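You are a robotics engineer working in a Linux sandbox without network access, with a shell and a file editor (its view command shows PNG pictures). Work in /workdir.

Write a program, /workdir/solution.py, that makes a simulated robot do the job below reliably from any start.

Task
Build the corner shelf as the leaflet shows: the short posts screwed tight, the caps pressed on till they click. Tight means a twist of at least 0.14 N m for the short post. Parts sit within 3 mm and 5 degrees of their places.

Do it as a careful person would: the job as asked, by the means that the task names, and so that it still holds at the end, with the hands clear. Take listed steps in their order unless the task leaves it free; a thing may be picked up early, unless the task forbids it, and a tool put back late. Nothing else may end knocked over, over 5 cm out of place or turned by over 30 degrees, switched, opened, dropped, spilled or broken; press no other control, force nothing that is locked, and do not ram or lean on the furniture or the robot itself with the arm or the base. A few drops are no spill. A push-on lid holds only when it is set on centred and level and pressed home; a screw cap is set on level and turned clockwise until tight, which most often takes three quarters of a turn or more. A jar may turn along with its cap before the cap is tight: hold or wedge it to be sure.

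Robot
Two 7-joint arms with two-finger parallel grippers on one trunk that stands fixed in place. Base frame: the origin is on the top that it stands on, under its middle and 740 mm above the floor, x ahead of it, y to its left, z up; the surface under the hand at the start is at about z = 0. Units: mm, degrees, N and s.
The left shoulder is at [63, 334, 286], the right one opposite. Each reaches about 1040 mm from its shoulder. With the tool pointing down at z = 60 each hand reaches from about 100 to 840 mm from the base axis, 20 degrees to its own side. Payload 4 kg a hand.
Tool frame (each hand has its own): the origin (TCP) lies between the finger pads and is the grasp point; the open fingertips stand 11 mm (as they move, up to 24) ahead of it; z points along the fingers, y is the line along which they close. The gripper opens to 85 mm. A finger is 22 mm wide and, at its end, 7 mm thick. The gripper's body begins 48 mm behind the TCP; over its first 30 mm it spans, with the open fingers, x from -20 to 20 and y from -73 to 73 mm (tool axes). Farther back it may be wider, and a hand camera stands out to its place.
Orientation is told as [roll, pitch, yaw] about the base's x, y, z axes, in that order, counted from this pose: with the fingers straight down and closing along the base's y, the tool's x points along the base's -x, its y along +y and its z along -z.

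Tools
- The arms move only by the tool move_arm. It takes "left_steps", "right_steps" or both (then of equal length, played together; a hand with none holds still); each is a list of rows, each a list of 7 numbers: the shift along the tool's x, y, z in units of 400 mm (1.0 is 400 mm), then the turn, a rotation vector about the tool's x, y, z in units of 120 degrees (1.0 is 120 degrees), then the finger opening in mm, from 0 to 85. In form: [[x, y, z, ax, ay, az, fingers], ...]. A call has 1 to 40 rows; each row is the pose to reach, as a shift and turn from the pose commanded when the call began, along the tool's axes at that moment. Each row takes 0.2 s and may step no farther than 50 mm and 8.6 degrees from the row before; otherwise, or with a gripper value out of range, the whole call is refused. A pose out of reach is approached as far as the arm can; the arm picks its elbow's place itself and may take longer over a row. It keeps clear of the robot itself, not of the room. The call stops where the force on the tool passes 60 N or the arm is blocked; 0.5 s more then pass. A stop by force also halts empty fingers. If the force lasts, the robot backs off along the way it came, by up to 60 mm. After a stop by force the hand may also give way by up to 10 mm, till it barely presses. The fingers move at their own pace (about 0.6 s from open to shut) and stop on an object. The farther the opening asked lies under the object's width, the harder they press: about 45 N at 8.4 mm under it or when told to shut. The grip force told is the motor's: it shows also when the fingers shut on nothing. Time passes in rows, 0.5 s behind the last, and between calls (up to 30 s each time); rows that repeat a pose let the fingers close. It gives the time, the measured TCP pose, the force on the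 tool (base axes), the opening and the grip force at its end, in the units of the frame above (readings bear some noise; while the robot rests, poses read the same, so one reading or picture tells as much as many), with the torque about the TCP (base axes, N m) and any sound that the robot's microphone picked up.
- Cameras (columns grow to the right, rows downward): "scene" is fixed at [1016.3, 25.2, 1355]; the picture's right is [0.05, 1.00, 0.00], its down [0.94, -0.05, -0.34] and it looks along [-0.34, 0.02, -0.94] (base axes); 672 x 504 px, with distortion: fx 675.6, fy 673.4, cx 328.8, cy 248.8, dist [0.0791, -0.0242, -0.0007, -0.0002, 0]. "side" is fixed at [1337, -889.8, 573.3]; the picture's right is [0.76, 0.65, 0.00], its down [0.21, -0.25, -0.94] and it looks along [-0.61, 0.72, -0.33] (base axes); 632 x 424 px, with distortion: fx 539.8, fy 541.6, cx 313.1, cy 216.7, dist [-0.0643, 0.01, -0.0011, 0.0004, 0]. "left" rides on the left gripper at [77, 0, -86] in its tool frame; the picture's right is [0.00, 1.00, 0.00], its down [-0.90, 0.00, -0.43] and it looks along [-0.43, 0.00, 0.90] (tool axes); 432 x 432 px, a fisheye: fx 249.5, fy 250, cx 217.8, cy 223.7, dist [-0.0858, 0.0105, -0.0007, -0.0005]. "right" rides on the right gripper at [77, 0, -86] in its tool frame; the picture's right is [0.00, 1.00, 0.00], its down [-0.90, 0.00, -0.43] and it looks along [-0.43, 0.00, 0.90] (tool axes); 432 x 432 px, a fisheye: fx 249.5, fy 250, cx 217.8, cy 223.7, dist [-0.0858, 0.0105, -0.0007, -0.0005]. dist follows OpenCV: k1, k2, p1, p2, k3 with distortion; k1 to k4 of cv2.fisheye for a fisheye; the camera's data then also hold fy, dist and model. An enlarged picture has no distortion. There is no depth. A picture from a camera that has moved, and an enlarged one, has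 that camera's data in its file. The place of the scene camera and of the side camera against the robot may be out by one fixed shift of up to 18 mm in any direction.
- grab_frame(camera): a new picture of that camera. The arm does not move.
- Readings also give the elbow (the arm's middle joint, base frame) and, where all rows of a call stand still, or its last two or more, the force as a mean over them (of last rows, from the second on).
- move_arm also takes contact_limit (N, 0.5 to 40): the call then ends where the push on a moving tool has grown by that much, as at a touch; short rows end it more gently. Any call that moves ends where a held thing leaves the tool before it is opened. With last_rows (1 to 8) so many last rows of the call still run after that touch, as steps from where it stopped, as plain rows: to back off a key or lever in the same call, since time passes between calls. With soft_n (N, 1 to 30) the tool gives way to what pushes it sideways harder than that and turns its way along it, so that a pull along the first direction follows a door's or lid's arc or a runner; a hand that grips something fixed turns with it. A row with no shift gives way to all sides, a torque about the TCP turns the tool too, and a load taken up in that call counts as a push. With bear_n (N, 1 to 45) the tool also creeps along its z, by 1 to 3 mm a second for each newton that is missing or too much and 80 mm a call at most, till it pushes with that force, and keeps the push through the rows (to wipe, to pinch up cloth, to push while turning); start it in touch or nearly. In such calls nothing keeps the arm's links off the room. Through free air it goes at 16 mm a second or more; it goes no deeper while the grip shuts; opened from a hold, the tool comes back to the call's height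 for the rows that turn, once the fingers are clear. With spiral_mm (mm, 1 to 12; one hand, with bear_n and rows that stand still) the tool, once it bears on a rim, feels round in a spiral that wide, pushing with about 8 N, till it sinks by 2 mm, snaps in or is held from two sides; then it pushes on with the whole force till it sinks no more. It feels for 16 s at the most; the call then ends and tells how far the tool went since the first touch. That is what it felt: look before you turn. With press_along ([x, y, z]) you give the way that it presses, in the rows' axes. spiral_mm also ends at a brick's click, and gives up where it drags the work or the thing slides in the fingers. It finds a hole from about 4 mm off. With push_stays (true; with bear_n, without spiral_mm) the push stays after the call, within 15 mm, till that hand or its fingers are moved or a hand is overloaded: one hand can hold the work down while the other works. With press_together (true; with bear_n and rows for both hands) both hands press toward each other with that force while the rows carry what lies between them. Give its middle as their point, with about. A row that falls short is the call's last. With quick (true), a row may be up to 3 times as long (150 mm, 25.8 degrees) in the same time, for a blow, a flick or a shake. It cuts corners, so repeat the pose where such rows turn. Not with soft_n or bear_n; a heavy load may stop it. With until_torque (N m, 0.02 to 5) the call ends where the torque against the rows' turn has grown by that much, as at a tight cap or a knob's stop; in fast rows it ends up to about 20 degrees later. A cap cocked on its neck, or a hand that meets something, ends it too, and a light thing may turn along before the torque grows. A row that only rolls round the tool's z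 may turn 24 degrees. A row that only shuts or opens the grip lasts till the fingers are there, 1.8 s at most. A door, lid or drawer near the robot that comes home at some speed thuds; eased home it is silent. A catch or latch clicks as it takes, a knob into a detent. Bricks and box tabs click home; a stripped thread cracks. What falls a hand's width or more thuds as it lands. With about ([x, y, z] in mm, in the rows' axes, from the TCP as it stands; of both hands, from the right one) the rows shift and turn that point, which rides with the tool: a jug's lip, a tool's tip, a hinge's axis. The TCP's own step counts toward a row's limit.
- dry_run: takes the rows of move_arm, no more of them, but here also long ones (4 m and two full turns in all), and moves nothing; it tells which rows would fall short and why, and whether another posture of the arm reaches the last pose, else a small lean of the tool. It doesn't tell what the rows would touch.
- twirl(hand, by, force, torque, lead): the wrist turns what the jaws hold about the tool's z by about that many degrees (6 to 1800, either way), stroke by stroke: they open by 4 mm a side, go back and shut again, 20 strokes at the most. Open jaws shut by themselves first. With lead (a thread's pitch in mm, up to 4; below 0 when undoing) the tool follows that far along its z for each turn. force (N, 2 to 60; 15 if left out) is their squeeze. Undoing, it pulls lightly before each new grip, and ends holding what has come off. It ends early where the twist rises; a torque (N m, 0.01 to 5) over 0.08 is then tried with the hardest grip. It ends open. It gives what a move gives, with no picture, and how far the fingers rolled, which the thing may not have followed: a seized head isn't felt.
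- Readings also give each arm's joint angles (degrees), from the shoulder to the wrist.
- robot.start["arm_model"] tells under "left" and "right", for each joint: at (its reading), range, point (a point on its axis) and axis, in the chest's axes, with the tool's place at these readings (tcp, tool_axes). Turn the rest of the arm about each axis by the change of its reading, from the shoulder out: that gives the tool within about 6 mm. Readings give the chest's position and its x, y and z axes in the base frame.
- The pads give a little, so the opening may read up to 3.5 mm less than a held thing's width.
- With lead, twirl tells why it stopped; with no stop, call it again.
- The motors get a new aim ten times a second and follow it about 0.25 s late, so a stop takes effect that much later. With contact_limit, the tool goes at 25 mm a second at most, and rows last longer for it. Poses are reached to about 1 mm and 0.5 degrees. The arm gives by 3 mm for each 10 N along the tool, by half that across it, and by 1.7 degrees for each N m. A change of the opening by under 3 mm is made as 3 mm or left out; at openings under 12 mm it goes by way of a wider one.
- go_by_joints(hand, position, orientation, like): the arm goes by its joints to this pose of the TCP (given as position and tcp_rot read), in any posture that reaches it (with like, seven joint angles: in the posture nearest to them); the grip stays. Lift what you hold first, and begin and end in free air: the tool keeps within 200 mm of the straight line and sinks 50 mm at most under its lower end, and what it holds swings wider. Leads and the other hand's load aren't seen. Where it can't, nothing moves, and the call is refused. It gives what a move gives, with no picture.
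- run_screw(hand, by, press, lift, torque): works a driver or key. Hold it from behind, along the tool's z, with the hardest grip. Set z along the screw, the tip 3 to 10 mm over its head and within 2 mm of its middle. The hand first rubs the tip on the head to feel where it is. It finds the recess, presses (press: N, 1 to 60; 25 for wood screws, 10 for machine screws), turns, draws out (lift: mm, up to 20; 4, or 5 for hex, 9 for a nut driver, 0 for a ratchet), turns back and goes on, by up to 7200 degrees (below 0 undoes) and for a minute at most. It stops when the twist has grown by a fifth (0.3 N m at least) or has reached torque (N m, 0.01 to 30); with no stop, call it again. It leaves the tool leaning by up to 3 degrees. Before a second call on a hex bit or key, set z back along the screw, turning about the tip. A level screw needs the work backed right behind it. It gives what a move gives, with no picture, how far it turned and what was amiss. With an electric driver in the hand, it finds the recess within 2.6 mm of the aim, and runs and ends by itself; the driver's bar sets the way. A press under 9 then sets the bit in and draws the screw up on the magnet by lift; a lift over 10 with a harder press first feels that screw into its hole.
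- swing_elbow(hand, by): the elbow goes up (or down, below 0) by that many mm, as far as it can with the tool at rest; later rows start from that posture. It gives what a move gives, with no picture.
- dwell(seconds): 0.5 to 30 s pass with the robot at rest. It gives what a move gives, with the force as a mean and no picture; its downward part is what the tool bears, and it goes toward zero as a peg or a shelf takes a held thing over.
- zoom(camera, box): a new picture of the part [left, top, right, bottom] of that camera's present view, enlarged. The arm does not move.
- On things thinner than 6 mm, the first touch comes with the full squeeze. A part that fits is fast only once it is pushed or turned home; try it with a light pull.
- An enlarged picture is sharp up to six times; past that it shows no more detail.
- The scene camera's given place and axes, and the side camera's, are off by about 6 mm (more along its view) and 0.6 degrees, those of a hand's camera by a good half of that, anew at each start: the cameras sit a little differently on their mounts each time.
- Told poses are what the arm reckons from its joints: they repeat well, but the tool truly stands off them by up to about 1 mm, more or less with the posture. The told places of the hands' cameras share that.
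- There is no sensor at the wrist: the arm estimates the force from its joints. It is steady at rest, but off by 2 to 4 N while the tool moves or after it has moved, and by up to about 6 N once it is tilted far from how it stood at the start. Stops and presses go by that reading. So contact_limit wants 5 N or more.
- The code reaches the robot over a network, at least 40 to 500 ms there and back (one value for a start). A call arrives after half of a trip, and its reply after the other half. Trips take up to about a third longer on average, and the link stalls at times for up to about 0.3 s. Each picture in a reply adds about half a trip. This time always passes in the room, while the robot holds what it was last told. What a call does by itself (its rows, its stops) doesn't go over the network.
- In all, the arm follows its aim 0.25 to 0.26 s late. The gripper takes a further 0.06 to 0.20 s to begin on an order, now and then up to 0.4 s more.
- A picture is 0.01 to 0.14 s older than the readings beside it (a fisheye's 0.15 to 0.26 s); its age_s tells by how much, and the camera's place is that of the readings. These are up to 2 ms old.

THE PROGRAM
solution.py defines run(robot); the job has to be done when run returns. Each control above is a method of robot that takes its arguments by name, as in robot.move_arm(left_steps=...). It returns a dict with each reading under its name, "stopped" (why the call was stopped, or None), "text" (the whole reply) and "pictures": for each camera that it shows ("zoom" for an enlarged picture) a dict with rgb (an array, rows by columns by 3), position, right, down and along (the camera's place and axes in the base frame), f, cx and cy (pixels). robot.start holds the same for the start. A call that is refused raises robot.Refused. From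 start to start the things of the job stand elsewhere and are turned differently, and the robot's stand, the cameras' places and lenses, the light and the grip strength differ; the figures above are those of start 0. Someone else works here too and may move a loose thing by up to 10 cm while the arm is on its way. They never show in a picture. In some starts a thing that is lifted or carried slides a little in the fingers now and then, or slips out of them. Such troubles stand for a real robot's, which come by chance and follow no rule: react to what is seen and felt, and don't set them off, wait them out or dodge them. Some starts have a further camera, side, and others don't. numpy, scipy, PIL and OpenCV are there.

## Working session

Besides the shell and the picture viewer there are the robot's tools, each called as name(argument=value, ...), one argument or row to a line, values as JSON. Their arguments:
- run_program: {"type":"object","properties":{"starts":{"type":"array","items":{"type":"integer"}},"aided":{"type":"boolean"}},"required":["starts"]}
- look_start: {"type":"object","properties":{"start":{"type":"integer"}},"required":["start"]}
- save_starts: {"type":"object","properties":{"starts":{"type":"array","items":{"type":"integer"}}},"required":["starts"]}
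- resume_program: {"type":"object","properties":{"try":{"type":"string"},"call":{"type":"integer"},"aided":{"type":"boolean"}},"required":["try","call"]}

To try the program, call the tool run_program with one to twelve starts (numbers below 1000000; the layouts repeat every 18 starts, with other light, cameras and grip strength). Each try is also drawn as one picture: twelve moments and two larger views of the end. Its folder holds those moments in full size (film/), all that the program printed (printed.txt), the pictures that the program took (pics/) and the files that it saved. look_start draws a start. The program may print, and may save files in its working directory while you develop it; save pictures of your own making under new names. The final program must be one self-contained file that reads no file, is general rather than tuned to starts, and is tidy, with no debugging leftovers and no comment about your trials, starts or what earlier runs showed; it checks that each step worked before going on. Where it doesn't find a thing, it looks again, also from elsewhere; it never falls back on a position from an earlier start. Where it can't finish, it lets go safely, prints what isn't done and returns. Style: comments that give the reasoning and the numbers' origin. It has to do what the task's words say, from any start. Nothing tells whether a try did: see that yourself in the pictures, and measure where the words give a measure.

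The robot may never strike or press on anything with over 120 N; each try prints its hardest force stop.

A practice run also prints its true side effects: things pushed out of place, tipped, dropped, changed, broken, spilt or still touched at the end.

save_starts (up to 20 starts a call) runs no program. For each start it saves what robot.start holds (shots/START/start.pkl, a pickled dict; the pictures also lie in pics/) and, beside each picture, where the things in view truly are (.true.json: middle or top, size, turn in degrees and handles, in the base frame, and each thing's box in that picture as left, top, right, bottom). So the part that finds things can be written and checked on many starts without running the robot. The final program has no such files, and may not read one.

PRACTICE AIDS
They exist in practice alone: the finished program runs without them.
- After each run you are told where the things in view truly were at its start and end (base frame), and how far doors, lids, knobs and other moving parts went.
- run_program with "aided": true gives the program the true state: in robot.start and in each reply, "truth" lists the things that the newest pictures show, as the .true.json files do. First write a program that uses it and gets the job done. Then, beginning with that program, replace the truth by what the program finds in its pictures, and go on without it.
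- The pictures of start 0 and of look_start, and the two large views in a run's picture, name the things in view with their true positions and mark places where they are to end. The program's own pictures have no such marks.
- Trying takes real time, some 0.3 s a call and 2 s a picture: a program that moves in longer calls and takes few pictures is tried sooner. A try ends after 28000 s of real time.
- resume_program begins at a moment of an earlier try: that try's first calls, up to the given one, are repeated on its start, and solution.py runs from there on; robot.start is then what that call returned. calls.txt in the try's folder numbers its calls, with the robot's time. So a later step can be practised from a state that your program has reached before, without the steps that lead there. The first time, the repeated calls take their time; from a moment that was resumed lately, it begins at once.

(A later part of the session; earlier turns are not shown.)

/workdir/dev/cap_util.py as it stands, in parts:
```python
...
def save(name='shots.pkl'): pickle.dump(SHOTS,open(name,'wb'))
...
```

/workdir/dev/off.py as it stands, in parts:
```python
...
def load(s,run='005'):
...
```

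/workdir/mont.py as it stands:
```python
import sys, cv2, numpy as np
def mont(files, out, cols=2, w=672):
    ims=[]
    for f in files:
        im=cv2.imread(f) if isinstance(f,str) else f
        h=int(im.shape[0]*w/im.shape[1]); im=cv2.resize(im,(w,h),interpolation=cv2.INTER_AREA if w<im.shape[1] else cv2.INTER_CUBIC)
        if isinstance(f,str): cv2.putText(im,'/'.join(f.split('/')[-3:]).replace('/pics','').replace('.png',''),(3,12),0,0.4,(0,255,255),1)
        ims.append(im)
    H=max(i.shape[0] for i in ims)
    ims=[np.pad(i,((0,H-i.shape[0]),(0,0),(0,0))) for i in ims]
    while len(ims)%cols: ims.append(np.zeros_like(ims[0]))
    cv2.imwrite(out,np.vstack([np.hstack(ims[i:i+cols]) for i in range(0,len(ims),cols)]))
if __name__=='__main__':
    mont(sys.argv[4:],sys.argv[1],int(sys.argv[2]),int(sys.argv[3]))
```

```bash
cd /workdir/dev && cat h_build.py z_debug.py offs.py; cat ../res.sh ../lg.sh ../build.sh
```

```text
# ---------------------------------------------------------------------------------------------
# The leaflet's steps.
# ---------------------------------------------------------------------------------------------

def apart(a, b):
    """How far two poses of a tier differ at its seats."""
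    return float(np.linalg.norm(a(SEATS) - b(SEATS), axis=1).max())


def levelled(pose, height):
    return Pose((*pose.p[:2], height), turn(Z * bearing(pose.R[:, 0])))


class Place:
    """Where a part belongs: on a seat of a tier, or (a tier) over three posts."""

    def __init__(self, kind, on, seat=None):
        self.kind, self.on, self.seat = kind, on, seat
        self.part, self.fast = None, False

    @property
    def done(self):
        return self.part and (self.fast or self.kind not in (SHORT, CAP))

    @property
    def pose(self):
        if self.seat is not None:
            return self.on.part.pose @ Pose(self.seat)
        # The tier goes where its holes best match the tips of the posts.
        tips = np.array([post.part.pose(Z * post.kind.height) for post in self.on])
        have, want = ((points - points.mean(axis=0)) @ (1, 1j, 0) for points in (SEATS, tips))
        R = turn(Z * np.angle(np.vdot(have, want), deg=True))
        shoulder = self.on[0].pose.p[2] + self.on[0].kind.body + 0.5
        return Pose((*(tips.mean(axis=0) - R @ SEATS.mean(axis=0))[:2], shoulder), R)

    def fill(self, part):
        self.part, part.built = part, True


class Job(Bench):
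    def __init__(self, robot):
        super().__init__(robot)
        tier = Place(BOTTOM, None)
        self.places = [tier]
        for kind in (SHORT, LONG, CAP):
            self.places += [Place(kind, tier, seat) for seat in SEATS]
            if kind is not CAP:
                tier = Place(HOLED, self.places[-3:])
                self.places.append(tier)

    @property
    def to_do(self):
        return [place for place in self.places if not place.done]

    def strike(self, place):
        if place.part:
            self.room.parts.remove(place.part)
        place.part, place.fast = None, False

    def review(self, hand):
        """Measures the top tier and what stands on it, and strikes from the record what is not in its place."""
        room = self.room
        top = [place for place in self.places if isinstance(place.kind, Tier) and place.part][-1]
        above = [place for place in self.places if place.on is top]
        tier, height = top.part, PLATE + above[0].kind.height
        posts = [part for part in room.parts if part.built and part.kind in PEGS and part.middle[2] > tier.pose.p[2] - 60]
        views = look(room, self.use(hand), tier.middle + Z * height / 3, 125, room.parts,
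                     [tier.pose(lathe([(0, 40), (height, 18)], seat)) for seat in SEATS])
        bare = [view.without(posts) for view in views]
        pose = fit(tier.kind, tier.pose, bare, (3, 3, 2, 1, 1, 2), (6, 4, 3, 2, 1.5, 1, 1))
        self.notes = [(support(tier.kind, pose, bare), (tier.pose.inv() @ pose).p, rotvec(tier.pose.R.T @ pose.R))]
        level = levelled(pose, tier.pose.p[2])
        if support(tier.kind, pose, bare) < 0.4 or apart(pose, level) > 3:
            if top.kind is HOLED:
                for place in [top] + above:
                    self.strike(place)
            raise Mishap(f"the {top.kind.name} does not lie as it should")
        tier.pose = level
        for k, place in enumerate(above):
            pose = fit(place.kind, place.pose, views[k::3], (1, 1, 4, 2, 2, 1), (6, 4, 3, 2, 1.5, 1, 1))
            high = pose.p[2] - place.pose.p[2]
            self.notes.append((support(place.kind, pose, views[k::3]), pose.p - place.pose.p, angle(pose.axis, Z)))
            if support(place.kind, pose, views[k::3]) < 0.3 or high > PROUD[place.kind] + 3:
                self.strike(place)
                continue
            if not place.part:
                place.fill(Part(place.kind, pose))
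                room.parts.append(place.part)
            place.part.pose, place.fast = pose, place.fast and high < 3

    def set_on(self, place):
        """Sets a round part on its peg, and lets it go there."""
        kind = place.kind
        plan = self.fetch(kind, place.pose + Z * PROUD[kind])
        hand, peg = plan.hand, Part(PEGS[kind], place.pose)
        # From this height the camera sees the peg past the part, in the arm's posture for setting it on.
        travel(self.room, hand, plan.place + Z * (peg.kind.height + 36))
        views = snap(hand, *frames(peg))
        self.look_in_hand(hand)
        views = [view.without([Part(kind, hand.pose @ hand.carried)]) for view in views]
        seen = fit(peg.kind, peg.pose, views, (2, 2, 0.05, 0.1, 0.1, 0.1), (4, 3, 2, 1.5, 1, 1))
        log("peg", seen.p - peg.pose.p, support(peg.kind, seen, views), _true(seen.p))
        tool = plan.aimed(Pose((seen if support(peg.kind, seen, views) > 0.4 else peg.pose).p))
        tool = tool + Z * self.sound_out(hand, place, tool)
        hand.settle(tool + Z * (peg.kind.height + 4))
        hand.sounds = ""
        hand.feel(Z * -(peg.kind.height + 7))

        log("foot", hand.pose.p - tool.p)

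        def on_peg():
            return "snap" in hand.sounds or hand.pose.p[2] - tool.p[2] < (PROUD[kind] + peg.kind.straight) / 2

        for width in (4, 7):
            if not on_peg():
                hand.bear(8, spiral_mm=width)
                log("foot", hand.pose.p - tool.p)
        # A thread takes hold at once and would bring the tier along, so a short post is not lifted again.
        if not on_peg() and kind is not SHORT:
            raise Mishap(f"a {kind.name} does not go onto its {peg.kind.name}")
        self.let_go(hand)
        place.fill(plan.part)
        place.part.pose = Pose((*place.part.middle[:2], place.pose.p[2] + PROUD[kind]))
        place.fast = kind is CAP and "snap" in hand.sounds

    def sound_out(self, hand, place, tool):
        """Touches the tier beside the peg with the held part, and tells how much higher than reckoned the tool then is.
        On and in the peg differ by as little as 4 mm, which pictures alone cannot tell."""
        inward, clear = bearing(place.on.part.middle - place.pose.p), PEGS[place.kind].height + 8
        gripper = tool(gripper_skin(round(hand.width)))
        aside = max((heading(inward + way) * 25 for way in (0, -20, 20, -40, 40)),
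                    key=lambda shift: self.room.gap(gripper + shift, [hand.held], 12))
        hand.move(tool + aside + Z * (clear + 12), step=15)
        if not hand.feel(Z * -(clear + 12 + 15)):
            raise Mishap(f"a {place.kind.name} does not meet the tier")
        high = hand.pose.p[2] - tool.p[2]
        log("plate", high)
        hand.withdraw(Z * clear)
        return high

    def from_above(self, part, hold):
        """The hand and the tool pose for working along the axis of a part that stands in its place."""
        options = [(0.5 * (hand is not self.busy) + abs(wrap(bearing(tool.R[:, 0]) - bearing(hand.aim.R[:, 0]))) / 400, (hand, tool))
                   for hand in self.hands for _, tool in spun(Pose(part.pose.p), hold)]
        found = cheapest(options, lambda option: (crowding(self.room, option[0], part, option[1])[0], option))[1]
        if found is None:
            raise Mishap(f"there is no room to get at a {part.kind.name}")
        return found

    def tighten(self, place):
        """Four turns bring a post home. The twist asked is well over the 0.14 N m, as it is only estimated;
        the pads slip at about 0.4 N m, which the thread bears."""
        hand, tool = self.from_above(place.part, holds(SHORT, 0)[-1][1])
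        self.approach(hand, place.part, tool, SHORT.width + 14)
        # A rise may be no more than the tier catching in its jig, so it has to come twice in a row.
        place.fast = any(hand.twirl(1800, 0.2) and hand.twirl(45, 0.22) for _ in range(5))
        hand.grip(SHORT.width + 16)
        hand.withdraw(Z * 65)

    def press_home(self, place):
        """Presses on a cap's flat top with the shut fingers, no harder than it takes to click."""
        hand, tool = self.from_above(place.part, Pose(Z * (CAP.height + fingertip(0)), DOWN))
        self.use(hand).grip(0)
        travel(self.room, hand, tool + Z * 25)
        hand.settle(tool + Z * 6)
        hand.sounds = ""
        if hand.feel(Z * -12):
            for force in (12, 20, 28, 36, 45):
                if "snap" not in hand.sounds:
                    hand.bear(force)
            # If even the hardest press is silent, the cap has clicked before; the review tells if it is down.
            place.fast = True
        log("press", hand.sounds, hand.pose.p - tool.p)
        hand.withdraw(Z * 45)

    def square_up(self):
        """Screwing moves the bottom tier within the play of its jig; this slides it back to the middle."""
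        room, base = self.room, self.room.base
        plan = plan_tier(room, self.hands, base, room.jig)[1]
        if plan and apart(base.pose, room.jig) > 2:
            self.approach(plan.hand, base, plan.pick, plan.pick_opening)
            plan.hand.grip(0)
            plan.hand.settle(levelled(room.jig, 0) @ levelled(base.pose, 0).inv() @ plan.hand.pose)
            plan.hand.grip(plan.pick_opening)
            plan.hand.withdraw(Z * HOVER)
            base.pose = room.jig

    def take_tier(self, tier, goal):
        room = self.room
        room.parts.remove(tier)
        tier = self.inspect_tier(tier.middle, tier.pose.p[2] + vec(0, -20))
        if tier is None:
            raise Mishap("a holed tier is no longer where it was")
        plan = plan_tier(room, self.hands, tier, goal)[1]
        if plan is None:
            raise Mishap("there is no room to grip a holed tier")
        self.take(plan)
        return plan

    def lay_tier(self, place):
        room = self.room
        if not room.loose(HOLED):
            raise Mishap("no holed tier is to be seen")
        if place.on[0].kind is SHORT:
            self.square_up()
        tier = min(room.loose(HOLED), key=lambda tier: plan_tier(room, self.hands, tier, place.pose)[0])
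        self.review(self.nearest(tier.middle))
        if self.to_do[0] is not place:
            raise Mishap("a post is not in its place")
        plan = self.take_tier(tier, place.pose)
        hand, clear = plan.hand, place.on[0].kind.height - place.on[0].kind.body
        for _ in range(3):
            travel(room, hand, plan.aimed(place.pose) + Z * (clear + 25))
            self.look_in_hand(hand)
            hand.settle(plan.aimed(place.pose) + Z * (clear + 5))
            hand.feel(Z * -(clear + 9))
            # A tier that catches on a spigot tips in the fingers, with too little force to be felt.
            self.look_in_hand(hand)
            log("tier off", apart(hand.pose @ hand.carried, place.pose))
            if apart(hand.pose @ hand.carried, place.pose) < 4.5:
                break
            hand.withdraw(Z * (clear + 25))
        else:
            raise Mishap("a holed tier does not go over the spigots")
        self.let_go(hand)
        place.fill(plan.part)
        place.part.pose = place.pose

    def work_on(self, place):
        if place.kind is HOLED:
            self.lay_tier(place)
        elif not place.part:
            self.set_on(place)
        if not place.done:
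            (self.tighten if place.kind is SHORT else self.press_home)(place)
        self.review(self.busy)
        if not place.done:
            raise Mishap(f"a {place.kind.name} is not home")

    def free_hands(self):
        """Puts back what is still held, and takes both hands out of the work."""
        for hand in sorted(self.hands, key=lambda hand: hand is not self.busy):
            hand.rest()
            if hand.held and hand.width > hand.held.kind.width / 2:
                hand.withdraw(Z * 30)
                self.set_down(hand.plan.undone())
            hand.plan = None
            if hand.pose.p[2] < 380:
                hand.grip(max(hand.width, 8) + 4 * (hand.reading("grasp_force") > 5))
                hand.withdraw(hand.pose.axis * -HOVER)
                hand.move(hand.drawn_in(Pose((*hand.aim.p[:2], 380), hand.aim.R)))
            self.park(hand)

    def take_stock(self):
        """Looks at everything anew."""
        if self.room is None:
            self.set_up()
            self.places[0].fill(self.room.base)
            self.survey_tiers()
        else:
            self.survey_tiers()
            self.clear_shelf()
            self.review(self.busy)
        if self.to_do:
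            self.survey(self.to_do[0].kind)

    def clear_shelf(self):
        """A tier that has come down on the shelf is in its place, or else goes back onto its rests."""
        room, place = self.room, next((place for place in self.to_do if place.kind is HOLED), None)
        for tier in room.loose(HOLED):
            if room.base.kind.distance(room.base.pose.inv()(tier.pose(HOLED.skin)) * (1, 1, 0)).min() > 2:
                continue
            if place is self.to_do[0] and apart(tier.pose, place.pose) < 4:
                place.fill(tier)
                tier.pose = place.pose
                continue
            rests = [room.jig @ Pose((0, y, 17)) for y in (-255, 255)]
            self.set_down(self.take_tier(tier, max(rests, key=lambda rest: room.gap(rest(HOLED.skin), [tier] + room.fixtures, 60))))


def run(robot):
    job, trouble = Job(robot), None
    # Each mishap leads to a fresh look at everything; the limit only keeps the robot from trying for ever.
    for _ in range(14):
        try:
            if trouble:
                job.free_hands()
            job.take_stock()
            while job.to_do:
                job.work_on(job.to_do[0])
            break
        except Exception as error:
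            trouble = error
            log("TROUBLE", repr(error), _tb.format_exc()[-900:] if not isinstance(error, Mishap) else "")
    with contextlib.suppress(Mishap, robot.Refused):
        job.free_hands()
    if job.to_do:
        print(f"Not done: {', '.join(place.kind.name for place in job.to_do)}. Last trouble: {trouble}")


# ---- DEV ONLY ----
import time as _time, pickle as _pickle, traceback as _tb, os as _os
np.set_printoptions(precision=1,suppress=True,linewidth=200)
_LOG=open('log.txt','w'); _T0=_time.time(); _B=[None]; _N=[0]
def log(*a):
    t=max(h.reply['time_s'] for h in _B[0].hands) if _B[0] else 0
    print('%5.0f/%4.0f'%(t,_time.time()-_T0),*a,file=_LOG,flush=True)
def _d(x):
    if isinstance(x,Part): return '%s%s t%.0f b%.0f'%(x.kind.name[0].upper(),x.middle,x.tilt,bearing(x.pose.axis if isinstance(x.kind,Round) else x.pose.R[:,0]))
    if isinstance(x,Hand): return x.name
    if isinstance(x,Pose): return 'P%s lean%.0f cam%.0f'%(x.p,angle(x.axis,-Z),bearing(x.R[:,0]))
    if isinstance(x,Transfer): return '%s %s -> %s open %.0f/%.0f'%(x.hand.name,_d(x.pick),_d(x.place),x.pick_opening,x.place_opening)
    if isinstance(x,(list,tuple)): return '['+', '.join(map(_d,x))+']'
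    if isinstance(x,Place): return x.kind.name
    if isinstance(x,(Round,Tier)): return x.name
    if isinstance(x,float): return '%.2f'%x
    return str(x)
def _draw(v,items):
    im=v.image[...,2::-1].clip(0,255).astype(np.uint8).copy(); im[v.image[...,3]<0.5,2]//=2
    for kind,pose in items:
        rel=v.pose.inv()@pose
        try:
            for P,N,t in kind.edges(rel.inv().p,lambda q:v.pixels(rel(q))):
                if len(P):
                    for u in v.pixels(rel(P)): cv2.circle(im,tuple(int(a) for a in np.clip(u*16,-1e6,1e6)),9,(0,0,255),-1,cv2.LINE_AA,4)
        except Exception: pass
    return im
_VIEWS=[]
def _dump(tag,items):
    if not _VIEWS: return
    _os.makedirs('dbg',exist_ok=True); _N[0]+=1
    cv2.imwrite('dbg/%03d_%s.jpg'%(_N[0],tag),np.hstack([cv2.resize(_draw(v,items),(int(432*v.image.shape[1]/v.image.shape[0]),432)) for v in _VIEWS[-6:]]))
    _pickle.dump(([(np.dstack([v.raw,(v.image[...,3]*255).astype(np.uint8)]),v.f,v.centre,v.carrier.p,v.carrier.R,v.camera.told.p,v.camera.told.R,v.camera.error,v.camera.mat) for v in _VIEWS],[(k.name,p.p,p.R) for k,p in items]),open('dbg/%03d_%s.pkl'%(_N[0],tag),'wb'))
    _VIEWS.clear(); return _N[0]
_vi=View.__init__
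def _vi2(self,picture,*a): _vi(self,picture,*a); self.raw=picture['rgb']; _VIEWS.append(self)
View.__init__=_vi2
def _trace(cls,name,dump=False,extra=None):
    f=getattr(cls,name)
    def g(self,*a,**k):
        if cls.__name__!='Hand': _B[0]=_B[0] or self
        t=_time.time(); r='RAISED'
        try:
            r=f(self,*a,**k); return r
        finally:
            n=''
            if dump and self.room:
                held={id(h.held):h for h in self.hands}
                n=_dump(name,[(p.kind,_VIEWS[-1].carrier@held[id(p)].carried if id(p) in held and name=='look_in_hand' else p.pose) for p in self.room.parts]) if _VIEWS else ''
            log(name,_d(a),'=>',_d(r),extra(self,*a) if extra and not isinstance(r,str) else '','#%s'%n if n else '','(%.0fs)'%(_time.time()-t))
    setattr(cls,name,g)
_pl=Hand.play
def _play(self,poses,**o):
    r=_pl(self,poses,**o)
    if (not r and o.get('contact_limit')!=5) or 'bear_n' in o or _txt(self.reply).strip(): log('   play',self.name,{k:v for k,v in o.items() if k!='press_along'},len(poses),'goal',poses[-1].p,'at',self.pose.p,'F',self.reading('contact_force'),'w',self.width,'T',self.reading('ft_torque')*10,'stop:',(self.reply['stopped'] or '')[:90],'|',_txt(self.reply))
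    return r
Hand.play=_play
_trace(Hand,'jump',extra=lambda h,*a:h.joints)
_trace(Bench,'calibrate',extra=lambda s,h,r:(s.bases[h].p,h.camera.error))
_trace(Bench,'set_up',True)
_trace(Bench,'survey',True,lambda s,w:_d([p for p in s.room.parts if not p.built]))
_trace(Job,'review',True,lambda s,h:_d(s.notes)); _trace(Job,'square_up',True); _trace(Job,'clear_shelf'); _trace(Bench,'inspect_tier',True); _trace(Bench,'survey_tiers',True,lambda s:_d(s.room.loose(HOLED))); _trace(Job,'set_on',True); _trace(Bench,'approach',True,lambda s,h,p,*a:_d(p)+' '+_true(p.middle,p.kind.name))
_trace(Bench,'inspect',True); _trace(Bench,'take',True,lambda s,p:(p.hand.width,p.hand.joints)); _trace(Bench,'choose'); _trace(Bench,'set_down',True,lambda s,p:_d(p.part))
_TRUTH=[]
def _true(p,name=None):
    c=[t for t in _TRUTH if 'centre' in t and (name is None or name.split()[-1] in t['name']) and 'tier' not in t['name'] or name and 'holed' in name and 'holed' in t['name']]
    if not c: return ''
    t=min(c,key=lambda t:norm((np.array(t['centre'])-p)*(1,1,1 if name else 0.1)))
    return 'TRUE-%s %s t%s y%s'%(t['name'][0],np.array(t['centre'])-p,t.get('tilt'),t.get('yaw'))
def _inhand(s,h):
    prior,poses,m=h.seen; k=h.held.kind; j=1+int(np.argmax(m[1:])); mid=k.middle if k in PEGS else vec(85,85,12.5)
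    return 'steady %.2f wide %.2f %s | prior t%.0f %s | steady %s | wide %s t%.0f'%(m[0]-0.17,m[j],'SLID' if m[j]>m[0] else '',angle(prior.axis,Z),_true(prior(mid),k.name),poses[0](mid)-prior(mid),poses[j](mid)-prior(mid),angle(poses[j].axis,Z))
_trace(Bench,'look_in_hand',True,_inhand)
def _txt(r): return ' '.join(l for l in r['text'].split('\n') if not l.startswith(('left_','right_','chest','time_s','stopped','left joints','right joints')))[:400]
class _Count:
    def __init__(s,robot,n=0): s._r,s.n=robot,n
    def __getattr__(s,k):
        f=getattr(s._r,k)
        if k in('start','Refused'): return f
        def g(**a):
            s.n+=1; r=f(**a)
            if r.get('truth') and k=='zoom': _TRUTH[:]=r['truth']
            if k=='twirl': log('   twirl',a,'->',r[a['hand']+'_position'],r[a['hand']+'_ft_torque'],'stop:',r['stopped'],'|',_txt(r))
            snd=[(kk,v) for kk,v in r.items() if 'sound' in kk or 'heard' in kk]
            if snd: log('   SOUND',k,snd)
            return r
        return g
_KINDS={k:v for k,v in globals().items() if isinstance(v,(Round,Tier))}
_CLS={k:v for k,v in globals().items() if isinstance(v,type)}
def _save(b,tag):
    class P(_pickle.Pickler):
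        def persistent_id(s,o):
            if o is b.robot: return 'robot'
            if isinstance(o,(Round,Tier)): return next(k for k,v in _KINDS.items() if v is o)
            if isinstance(o,type) and _CLS.get(o.__name__) is o: return 'C'+'#'+o.__name__
    for h in b.hands: h.reply={k:v for k,v in h.reply.items() if k!='pictures'}
    with open('state_%s.pkl'%tag,'wb') as f: P(f).dump((b,b.robot.n))
    log('STATE',tag,'call',b.robot.n)
def _load(robot,path):
    robot=_Count(robot)
    class U(_pickle.Unpickler):
        def persistent_load(s,k): return robot if k=='robot' else _CLS[k[2:]] if k.startswith('C#') else _KINDS[k]
    b,robot.n=U(open(path,'rb')).load(); _B[0]=b
    return b

RESUME=None
_run=run; _wo=Job.work_on
def _wo2(self,place):
    _save(self,'c%d'%self.robot.n); log('=== WORK',self.places.index(place),place.kind.name); _wo(self,place)
Job.work_on=_wo2
_fh=Job.free_hands
def _fh2(self):
    if self.room: _save(self,'f%d'%self.robot.n)
    _fh(self)
Job.free_hands=_fh2
def run(robot):
    global Job
    if RESUME:
        b=_load(robot,RESUME); J=Job; Job=lambda r:b
        _ts=J.take_stock; first=[1]; _T=None
        def ts(self):
            if first:
                first.clear()
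                if 'state_f' in RESUME: raise Mishap('resumed')
            else: _ts(self)
        J.take_stock=ts
        _run(b.robot)
    else: _run(_Count(robot))
    log('END')
# offline: load a saved state with the present code
import sys,os,subprocess
os.chdir('/tmp')
src=''.join(open('/workdir/dev/'+f).read() for f in 'b_motion.py c_shapes.py d_vision.py d2_spot.py e_room.py f_eyes.py g_job.py h_build.py z_debug.py'.split())
open('/tmp/_all.py','w').write(src)
exec(compile(src,'/tmp/_all.py','exec'))
_LOG=sys.stdout
import pickle,glob
KN={k.name:k for k in (BOTTOM,HOLED,SHORT,LONG,CAP)}
def dbg(path):
    V,items=pickle.load(open(glob.glob('/workdir/runs/'+path+'*.pkl')[0],'rb')); out=[]
    for im,f,c,p,R,tp,tR,e,m in V:
        cam=Camera.__new__(Camera); cam.told,cam.error,cam.mat=Pose(tp,tR),e,m
        v=View.__new__(View); v.camera,v.f,v.centre,v.carrier=cam,f,c,Pose(p,R); v.raw=im[...,:3]
        v.image=np.dstack([cv2.GaussianBlur(im[...,:3].astype(np.float32),(0,0),1.0),(im[...,3]>127).astype(np.float32)]); out.append(v)
    return out,[Part(KN[n],Pose(p,R)) for n,p,R in items]
#!/bin/bash
# res.sh RUN TAG : build to resume from that state ; res.sh alone builds a fresh run
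cd /workdir
if [ -n "$1" ]; then d=$(ls -d /workdir/runs/$1); sed -i "s#^RESUME=.*#RESUME='$d/state_$2.pkl'#" dev/z_debug.py; grep "STATE $2 " $d/log.txt; else sed -i "s#^RESUME=.*#RESUME=None#" dev/z_debug.py; fi
./build.sh g_job.py h_build.py z_debug.py
#!/bin/bash
# lg.sh RUN [width]: compact log
grep -v " choose " /workdir/runs/$1/log.txt | sed 's/stopped in row [0-9]* ([a-z]* hand): //; s/the force on the tool changed by as much as was asked; the.*/touch/; s/^ *\([0-9]*\)\/ *[0-9]* /\1 /; s/  */ /g; s/\[ /[/g' | cut -c1-${2:-200}
#!/bin/bash
cd /workdir/dev; cat b_motion.py c_shapes.py d_vision.py d2_spot.py e_room.py f_eyes.py "$@" > ../solution.py; python3 -m pyflakes ../solution.py 2>/dev/null | head; python3 -c "import ast;ast.parse(open('/workdir/solution.py').read())"
```

```bash
cd /workdir && ./lg.sh 022_start0 230 | grep -n "" | sed -n '1,400p' | grep -v "SOUND\|foot\|plate\|peg " | awk 'NR>8' | cut -c1-230 | sed -n '1,75p'
```

```text
9:118 inspect [[594.5 333.4 14.8], 45.00] => [L[599.6 334.4 72.3] t0 b-51] #5 (12s)
10:132 inspect [[656.6 -58.6 14.8], 45.00] => [S[658.6 -60.1 26.5] t90 b14] #6 (13s)
11:141 inspect [[532.6 -336.6 14.8], 45.00] => [S[532.4 -339.3 26.2] t90 b-96] #7 (13s)
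12:155 inspect [[626.6 197.4 14.8], 45.00] => [C[627.6 196.8 24.6] t0 b144] #8 (14s)
13:162 inspect [[564.6 91.4 14.8], 45.00] => [C[565.6 89.7 24.3] t0 b-15] #9 (13s)
14:170 inspect [[470.6 191.4 14.8], 45.00] => [C[473.8 189.8 24.4] t0 b-131] #10 (12s)
15:179 inspect [[436.5 52.3 32. ], 75] => [] #11 (17s)
16:195 inspect [[436.7 -202.5 47.7], 75] => [] #12 (20s)
17:210 inspect [[433.9 307.4 48.1], 75] => [] #13 (15s)
18:225 inspect [[466.6 -300.6 14.8], 45] => [S[464.3 -301.6 25.9] t90 b128] #14 (12s)
19:225 survey [short post] => None [H[433.9 307.4 48.1] t0 b0, H[436.7 -202.5 47.7] t0 b1, L[599.7 399.3 72.4] t0 b-78, L[599.7 269.7 72.2] t0 b105, L[599.6 334.4 72.3] t0 b-51, S[658.6 -60.1 26.5] t90 b14, S[532.4 -339.3 26.2] t9
20:225 STATE c129 call 129
21:225 === WORK 1 short post
22:235 inspect [[658.6 -60.1 14.8], 25] => [S[658.5 -60. 26.7] t90 b14] #15 (9s)
23:253 approach [right, S[658.4 -60.3 26.7] t90 b14, P[646.4 -63. 45.9] lean0 cam14, 37.20] => None S[658.4 -60.3 26.7] t90 b14 TRUE-s [0.6 0.3 0.3] t90 y14.0 #16 (12s)
24:256 take [right P[646. -63.4 45.4] lean0 cam14 -> P[584.6 -47.1 45.9] lean0 cam-90 open 37/37] => None (24.0, array([26.8, 57. , 6. , 55.3, -5.4, 67.9, -7.5])) (16s)
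25:260 look_in_hand [right] => None steady 0.72 wide 0.89 SLID | prior t90 TRUE-s [-0. -0.9 0.9] t90 y158.0 | steady [-0.2 -0. 0. ] | wide [-0.3 -1.1 2.5] t88 #17 (2s)
26:266 set_down [right P[646. -63.4 45.4] lean0 cam14 -> P[584.6 -47.1 45.9] lean0 cam-90 open 37/37] => None S[585. -59.6 29.7] t90 b-90 (15s)
27:273 inspect [[585. -59.6 14.8], 25] => [S[583.1 -58.8 26.6] t90 b-90] #18 (7s)
28:284 approach [right, S[583. -55.1 26.6] t90 b-90, P[583.1 -61.3 41.6] lean45 cam-90, 37.20] => None S[583. -55.1 26.6] t90 b-90 TRUE-s [1. -3.9 0.4] t90 y-180.0 #19 (8s)
29:287 take [right P[583.7 -58.5 41.3] lean45 cam-90 -> P[403.4 -1.2 87.4] lean45 cam150 open 37/37] => None (23.6, array([7.8, 51.5, 3.4, 90. , -63.5, 55. , -49.3])) (12s)
30:299 look_in_hand [right] => None steady 0.30 wide 0.53 SLID | prior t0 TRUE-s [0.8 -0.8 3.5] t0 y-21.0 | steady [-0. -0. 0.] | wide [-1.2 1.1 3.4] t3 #20 (2s)
34:317 play right {'bear_n': 8, 'spiral_mm': 4} 5 goal [404.8 -2. 90.5] at [401.8 -0.4 84.4] F [2.9 1.2 0.7] w 23.6 T [-1.1 3.6 4.1] stop: it sank and bears again, or is held from two sides; the com | the right tool went since the
36:320 set_on [short post] => None (117s)
37:329 approach [right, S[388.6 7.2 86.3] t0 b-33, P[387.6 8. 108.5] lean0 cam150, 37.20] => None S[388.6 7.2 86.3] t0 b-33 TRUE-s [1.4 -1.2 -1.3] t0 y-20.0 #21 (8s)
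38:329 twirl {'hand': 'right', 'by': 1800, 'force': 20, 'torque': 0.2, 'lead': 1.25} -> [389.7, 5.9, 107.4] [0.06, 0.09, 0.06] stop: None | fingers rolled: 1030.0 strokes: 6
39:394 twirl {'hand': 'right', 'by': 1800, 'force': 20, 'torque': 0.2, 'lead': 1.25} -> [389.1, 6.4, 106.8] [0.02, 0.02, 0.08] stop: the twist at the wrist rose to the torque asked for | fingers rolled: 399.0 strokes: 5
40:443 twirl {'hand': 'right', 'by': 45, 'force': 20, 'torque': 0.22, 'lead': 1.25} -> [389.1, 6.3, 106.8] [-0.02, 0.04, 0.02] stop: the twist at the wrist rose to the torque asked for | fingers rolled: 2.0 strokes: 2
41:464 review [right] => None [[0.80, [1.1 0.4 -0.6], [0.1 0.2 0.6]], [0.53, [-0.5 0.4 0.8], 0.62], [0.00, [0. -0. 0.], 0.00], [0.00, [0. 0. 0.], 0.03]] #22 (9s)
42:464 STATE c207 call 207
43:464 === WORK 2 short post
44:474 inspect [[532.4 -339.3 14.8], 25] => [S[529.1 -338.9 26.1] t90 b-96] #23 (11s)
45:491 approach [right, S[529.3 -338.4 26.1] t90 b-96, P[531.7 -312.5 45.3] lean0 cam-96, 37.20] => None S[529.3 -338.4 26.1] t90 b-96 TRUE-s [0.7 -0.6 0.9] t90 y174.0 #24 (13s)
46:494 take [right P[532. -312. 45.3] lean0 cam-96 -> P[584.6 -33.1 45.9] lean0 cam-90 open 37/37] => None (23.2, array([17.3, 38.3, 23.5, 99.6, -20.1, 46.2, -79.9])) (18s)
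47:498 look_in_hand [right] => None steady 0.69 wide 0.90 SLID | prior t90 TRUE-s [-0.2 -0.6 0.8] t90 y-180.0 | steady [-0.1 -0. 0. ] | wide [-0.3 -0.7 2.6] t88 #25 (3s)
48:505 set_down [right P[532. -312. 45.3] lean0 cam-96 -> P[584.6 -33.1 45.9] lean0 cam-90 open 37/37] => None S[584.6 -58.8 29.5] t90 b-90 (18s)
49:511 inspect [[584.6 -58.8 14.8], 25] => [S[584.5 -58.4 26.7] t90 b-90] #26 (8s)
50:522 approach [right, S[584.7 -57.2 26.7] t90 b-90, P[584.5 -60.9 41.7] lean45 cam-90, 37.20] => None S[584.7 -57.2 26.7] t90 b-90 TRUE-s [0.3 -1.8 0.3] t90 y180.0 #27 (10s)
51:525 take [right P[584.9 -59.6 42.1] lean45 cam-90 -> P[493.3 15.5 87.3] lean45 cam-29 open 37/37] => None (23.2, array([2.5, 52. , -4.9, 89.4, -57.3, 50.9, -52.8])) (15s)
52:532 look_in_hand [right] => None steady 0.31 wide 0.49 SLID | prior t0 TRUE-s [0.2 -0.1 1.3] t0 y165.0 | steady [-0. -0. 0.] | wide [2. -1.2 1.2] t7 #28 (2s)
56:561 play right {'bear_n': 8, 'spiral_mm': 4} 5 goal [491.2 16.8 94.3] at [492.9 15.7 93.9] F [-1. 1.7 6.3] w 23.2 T [-1.4 -3.3 -0.7] stop: | the right tool went since the first touch: [1.6, -0.9, -0.3]
58:578 play right {'bear_n': 8, 'spiral_mm': 7} 5 goal [491.2 16.8 94.3] at [496.8 12. 88.2] F [-1.8 0.5 0.1] w 23.2 T [-1.7 -2.4 0.1] stop: it sank and bears again, or is held from two sides; the com | the right tool went since t
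60:581 set_on [short post] => None (203s)
61:590 approach [right, S[510.6 3.3 85. ] t0 b59, P[511.8 3.7 108.4] lean0 cam-30, 37.20] => None S[510.6 3.3 85. ] t0 b59 TRUE-s [-4.6 3.7 0. ] t0 y167.0 #29 (8s)
62:590 twirl {'hand': 'right', 'by': 1800, 'force': 20, 'torque': 0.2, 'lead': 1.25} -> [505.6, 8.8, 106.9] [-0.22, -0.16, 0.01] stop: None | fingers rolled: 850.0 strokes: 6
63:651 twirl {'hand': 'right', 'by': 1800, 'force': 20, 'torque': 0.2, 'lead': 1.25} -> [504.9, 7.7, 105.5] [-0.09, 0.21, 0.07] stop: the twist at the wrist rose to the torque asked for | fingers rolled: 569.0 strokes: 6
64:713 twirl {'hand': 'right', 'by': 45, 'force': 20, 'torque': 0.22, 'lead': 1.25} -> [504.8, 7.4, 105.3] [-0.05, -0.15, 0.04] stop: the twist at the wrist rose to the torque asked for | fingers rolled: 2.0 strokes: 2
65:734 review [right] => None [[0.70, [-1.8 -0.1 -0.7], [0.2 0.1 -0.4]], [0.49, [-0.7 0.1 0.2], 0.64], [0.71, [0.1 0.5 0.2], 0.47], [0.00, [-0. 0. -0.1], 0.04]] #30 (14s)
66:734 STATE c281 call 281
67:734 === WORK 3 short post
68:744 inspect [[464.3 -301.6 14.8], 25] => [S[462.4 -303.3 26.1] t90 b127] #31 (10s)
69:765 approach [right, S[462.7 -303.5 26.1] t90 b128, P[478.5 -324.4 45.3] lean0 cam127, 37.20] => None S[462.7 -303.5 26.1] t90 b128 TRUE-s [-0.7 0.5 0.9] t90 y-143.0 #32 (15s)
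70:770 take [right P[465.3 -345.1 45.2] lean0 cam128 -> P[584.6 -33.1 45.9] lean0 cam-90 open 37/37] => RAISED (25s)
71:770 set_on [short post] => RAISED (46s)
72:770 TROUBLE Mishap('a short post is not in the right hand as it should be') 
73:770 STATE f298 call 298
74:781 survey_tiers [] => None [H[433.9 307.3 48.3] t0 b0, H[436.6 -202.5 47.2] t0 b1] #33 (4s)
75:781 clear_shelf [] => None (0s)
76:792 review [right] => None [[0.82, [-0.4 0.2 -0.9], [0.3 0.1 -0. ]], [0.50, [-0.6 0.6 0.5], 0.75], [0.60, [-0.1 0.2 -0.6], 0.55], [0.01, [0. 0. 0.], 0.07]] #34 (11s)
77:812 inspect [[430.6 -364.6 14.8], 45.00] => [S[422.8 -370.8 10.8] t90 b141] #35 (13s)
78:812 survey [short post] => None [H[433.9 307.3 48.3] t0 b0, H[436.6 -202.5 47.2] t0 b1, L[599.7 399.3 72.4] t0 b-78, L[599.7 269.7 72.2] t0 b105, L[599.6 334.4 72.3] t0 b-51, C[627.6 196.8 24.6] t0 b144, C[565.6 89.7 24.3] t0 b
79:812 STATE c329 call 329
80:812 === WORK 3 short post
81:823 inspect [[422.8 -370.8 14.8], 25] => [S[423.1 -370.6 10.9] t90 b141] #36 (10s)
82:852 play right {'contact_limit': 10} 6 goal [417.8 -367.4 31.8] at [414.8 -363.3 48.6] F [-2.2 2.6 -0.3] w 36.8 T [0.6 -2.1 -0.3] stop: touch
83:852 approach [right, S[424.7 -371.2 10.9] t90 b141, P[417.6 -366.2 31.4] lean15 cam141, 37.20] => RAISED #37 (20s)
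84:852 take [right P[417.6 -366.2 31.4] lean15 cam141 -> P[584.6 -66.6 47.2] lean15 cam-90 open 37/37] => RAISED (20s)
85:852 set_on [short post] => RAISED (44s)
86:852 TROUBLE Mishap('the fingers met something on their way to a short post') 
87:852 STATE f344 call 344
88:858 play right {} 9 goal [405.8 -355.5 380. ] at [403.9 -360.2 380.4] F [-0.7 0.9 -1.1] w 36.8 T [-1.5 -1.2 -0.5] stop: | 
89:864 survey_tiers [] => None [H[433.8 307.4 48. ] t0 b0, H[436.6 -202.5 47.6] t0 b1] #38 (5s)
90:864 clear_shelf [] => None (0s)
91:876 review [right] => None [[0.82, [0. -0. -0.4], [0.2 0.1 0. ]], [0.46, [-0.5 0.5 1.1], 0.68], [0.65, [-0.2 0.1 0.2], 0.49], [0.00, [0. 0. 0.], 0.01]] #39 (10s)
92:882 survey [short post] => None [H[433.8 307.4 48. ] t0 b0, H[436.6 -202.5 47.6] t0 b1, S[424.7 -371.2 10.9] t90 b141, L[599.7 399.3 72.4] t0 b-78, L[599.7 269.7 72.2] t0 b105, L[599.6 334.4 72.3] t0 b-51, C[627.6 196.8 24.6] t
```

```bash
cd /workdir && ls runs/022_start0/ | head -30; ls runs/022_start0/dbg | sed -n '60,80p'; sed -n '290,300p' runs/022_start0/calls.txt | cut -c1-220; python3 mont.py /tmp/m.png 1 900 runs/022_start0/dbg/031*.jpg runs/022_start0/dbg/036*.jpg; python3 mont.py /tmp/m2.png 2 450 runs/022_start0/dbg/032*.jpg runs/022_start0/dbg/037*.jpg
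```

```text
calls.txt
dbg
film
film.png
log.txt
pics
printed.txt
solution.py
state_c129.pkl
state_c207.pkl
state_c281.pkl
state_c329.pkl
state_c369.pkl
state_c412.pkl
state_c451.pkl
state_c491.pkl
state_c532.pkl
state_c570.pkl
state_c610.pkl
state_c651.pkl
state_c691.pkl
state_c730.pkl
state_c772.pkl
state_c812.pkl
state_f298.pkl
state_f344.pkl
state_f384.pkl
state_f426.pkl
state_f466.pkl
state_f505.pkl
030_review.pkl
031_inspect.jpg
031_inspect.pkl
032_approach.jpg
032_approach.pkl
033_survey_tiers.jpg
033_survey_tiers.pkl
034_review.jpg
034_review.pkl
035_inspect.jpg
035_inspect.pkl
036_inspect.jpg
036_inspect.pkl
037_approach.jpg
037_approach.pkl
038_survey_tiers.jpg
038_survey_tiers.pkl
039_review.jpg
039_review.pkl
040_survey.jpg
040_survey.pkl
290 760.3 s dwell
291 760.4 s zoom
292 761.9 s move_arm
293 762.7 s move_arm
294 763.5 s move_arm
295 765.3 s move_arm
296 766.5 s move_arm
297 768.4 s move_arm
298 769.8 s move_arm
299 770.9 s dwell
300 771.9 s move_arm
```

View /tmp/m.png

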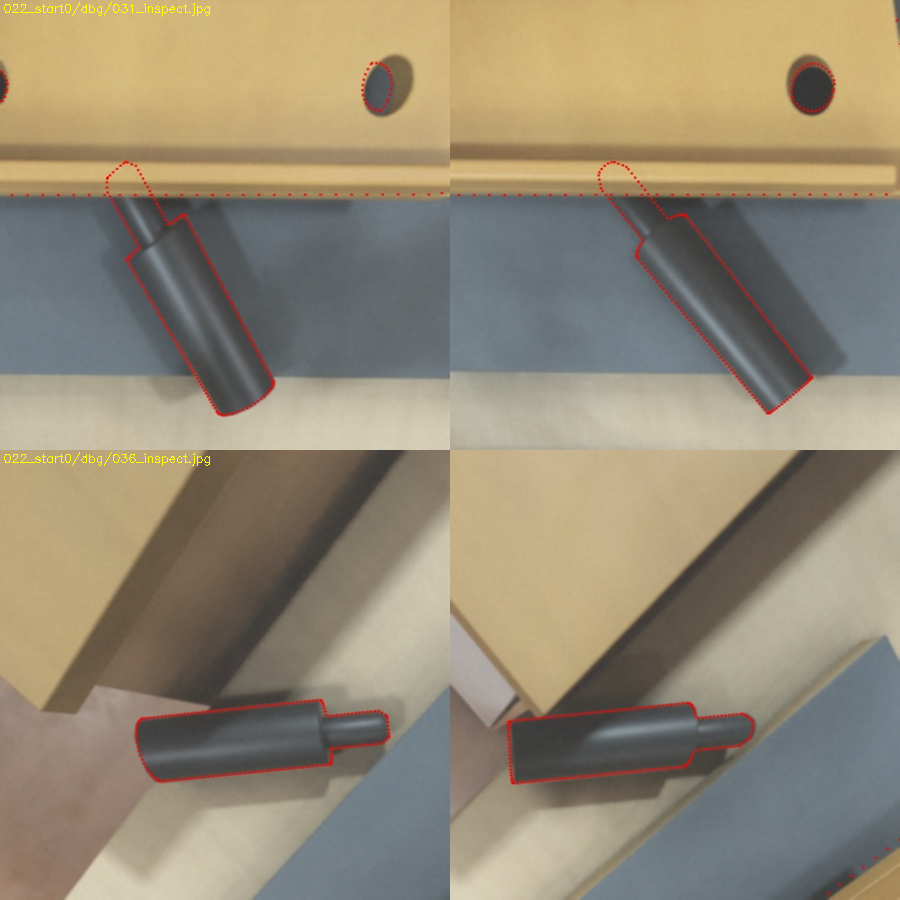

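View /tmp/m2.png

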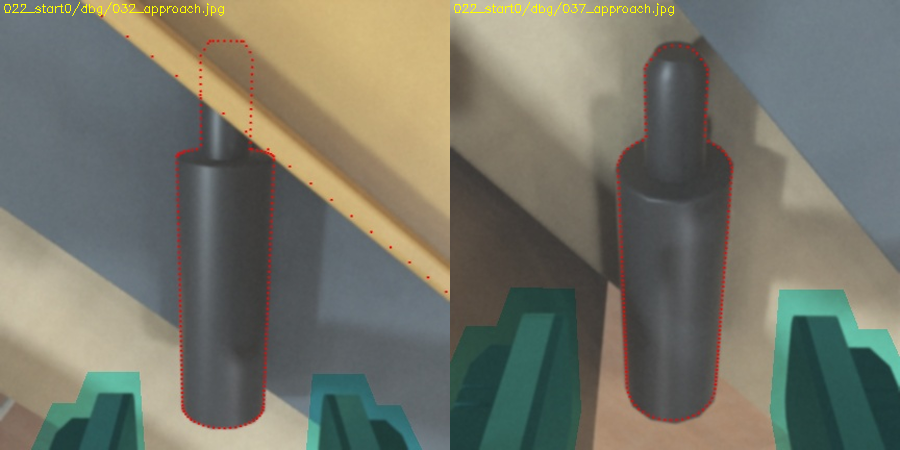

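```bash
cd /workdir && ls shots | tr '\n' ' '; cat > /tmp/v.py <<'E'
from PIL import Image
import sys
ims=[Image.open(f'/workdir/shots/{s}/pics/000_scene.png') for s in (0,3,9,13)]
W=Image.new('RGB',(672*2,504*2))
for i,im in enumerate(ims): W.paste(im,((i%2)*672,(i//2)*504))
W.save('/tmp/m.png')
E
python3 /tmp/v.py; python3 - <<'E'
import json,glob
t=json.load(open(glob.glob('/workdir/shots/0/pics/000_scene*.true.json')[0]))
for x in (t if isinstance(t,list) else t.get('things',t)): print({k:v for k,v in x.items() if k in('name','centre','size','yaw','top')})
E
```

```text
0 1 10 11 12 13 14 15 16 17 2 3 4 5 6 7 8 9 {'name': 'holed tier', 'centre': [450.0, -190.0, 53.0], 'size': [170.0, 170.0, 25.0], 'yaw': 90.0}
{'name': 'holed tier', 'centre': [450.0, 320.0, 53.0], 'size': [170.0, 170.0, 25.0], 'yaw': 90.0}
{'name': 'long post', 'centre': [600.0, 270.0, 72.0], 'size': [24.0, 24.0, 113.0], 'yaw': 90.0}
{'name': 'long post', 'centre': [600.0, 335.0, 72.0], 'size': [24.0, 24.0, 113.0], 'yaw': 90.0}
{'name': 'long post', 'centre': [600.0, 400.0, 72.0], 'size': [24.0, 24.0, 113.0], 'yaw': 90.0}
{'name': 'short post', 'centre': [465.0, -302.0, 27.0], 'size': [24.0, 24.0, 95.0], 'yaw': 127.0}
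{'name': 'post cap', 'centre': [628.0, 197.0, 24.0], 'size': [26.0, 26.0, 18.0], 'yaw': -46.0}
{'name': 'short post', 'centre': [533.0, -339.0, 27.0], 'size': [24.0, 24.0, 95.0], 'yaw': -96.0}
{'name': 'post cap', 'centre': [566.0, 90.0, 24.0], 'size': [26.0, 26.0, 18.0], 'yaw': 53.0}
{'name': 'short post', 'centre': [659.0, -60.0, 27.0], 'size': [24.0, 24.0, 95.0], 'yaw': 14.0}
{'name': 'post cap', 'centre': [474.0, 190.0, 24.0], 'size': [26.0, 26.0, 18.0], 'yaw': 154.0}
{'name': 'seat cover', 'centre': [288.0, 669.0, 58.0]}
{'name': 'stool seat board', 'centre': [290.0, 670.0, 49.0], 'size': [240.0, 220.0, 18.0], 'yaw': 180.0}
{'name': 'studded bottom tier', 'centre': [450.0, 65.0, 32.0], 'size': [170.0, 170.0, 33.0], 'yaw': 90.0}
```

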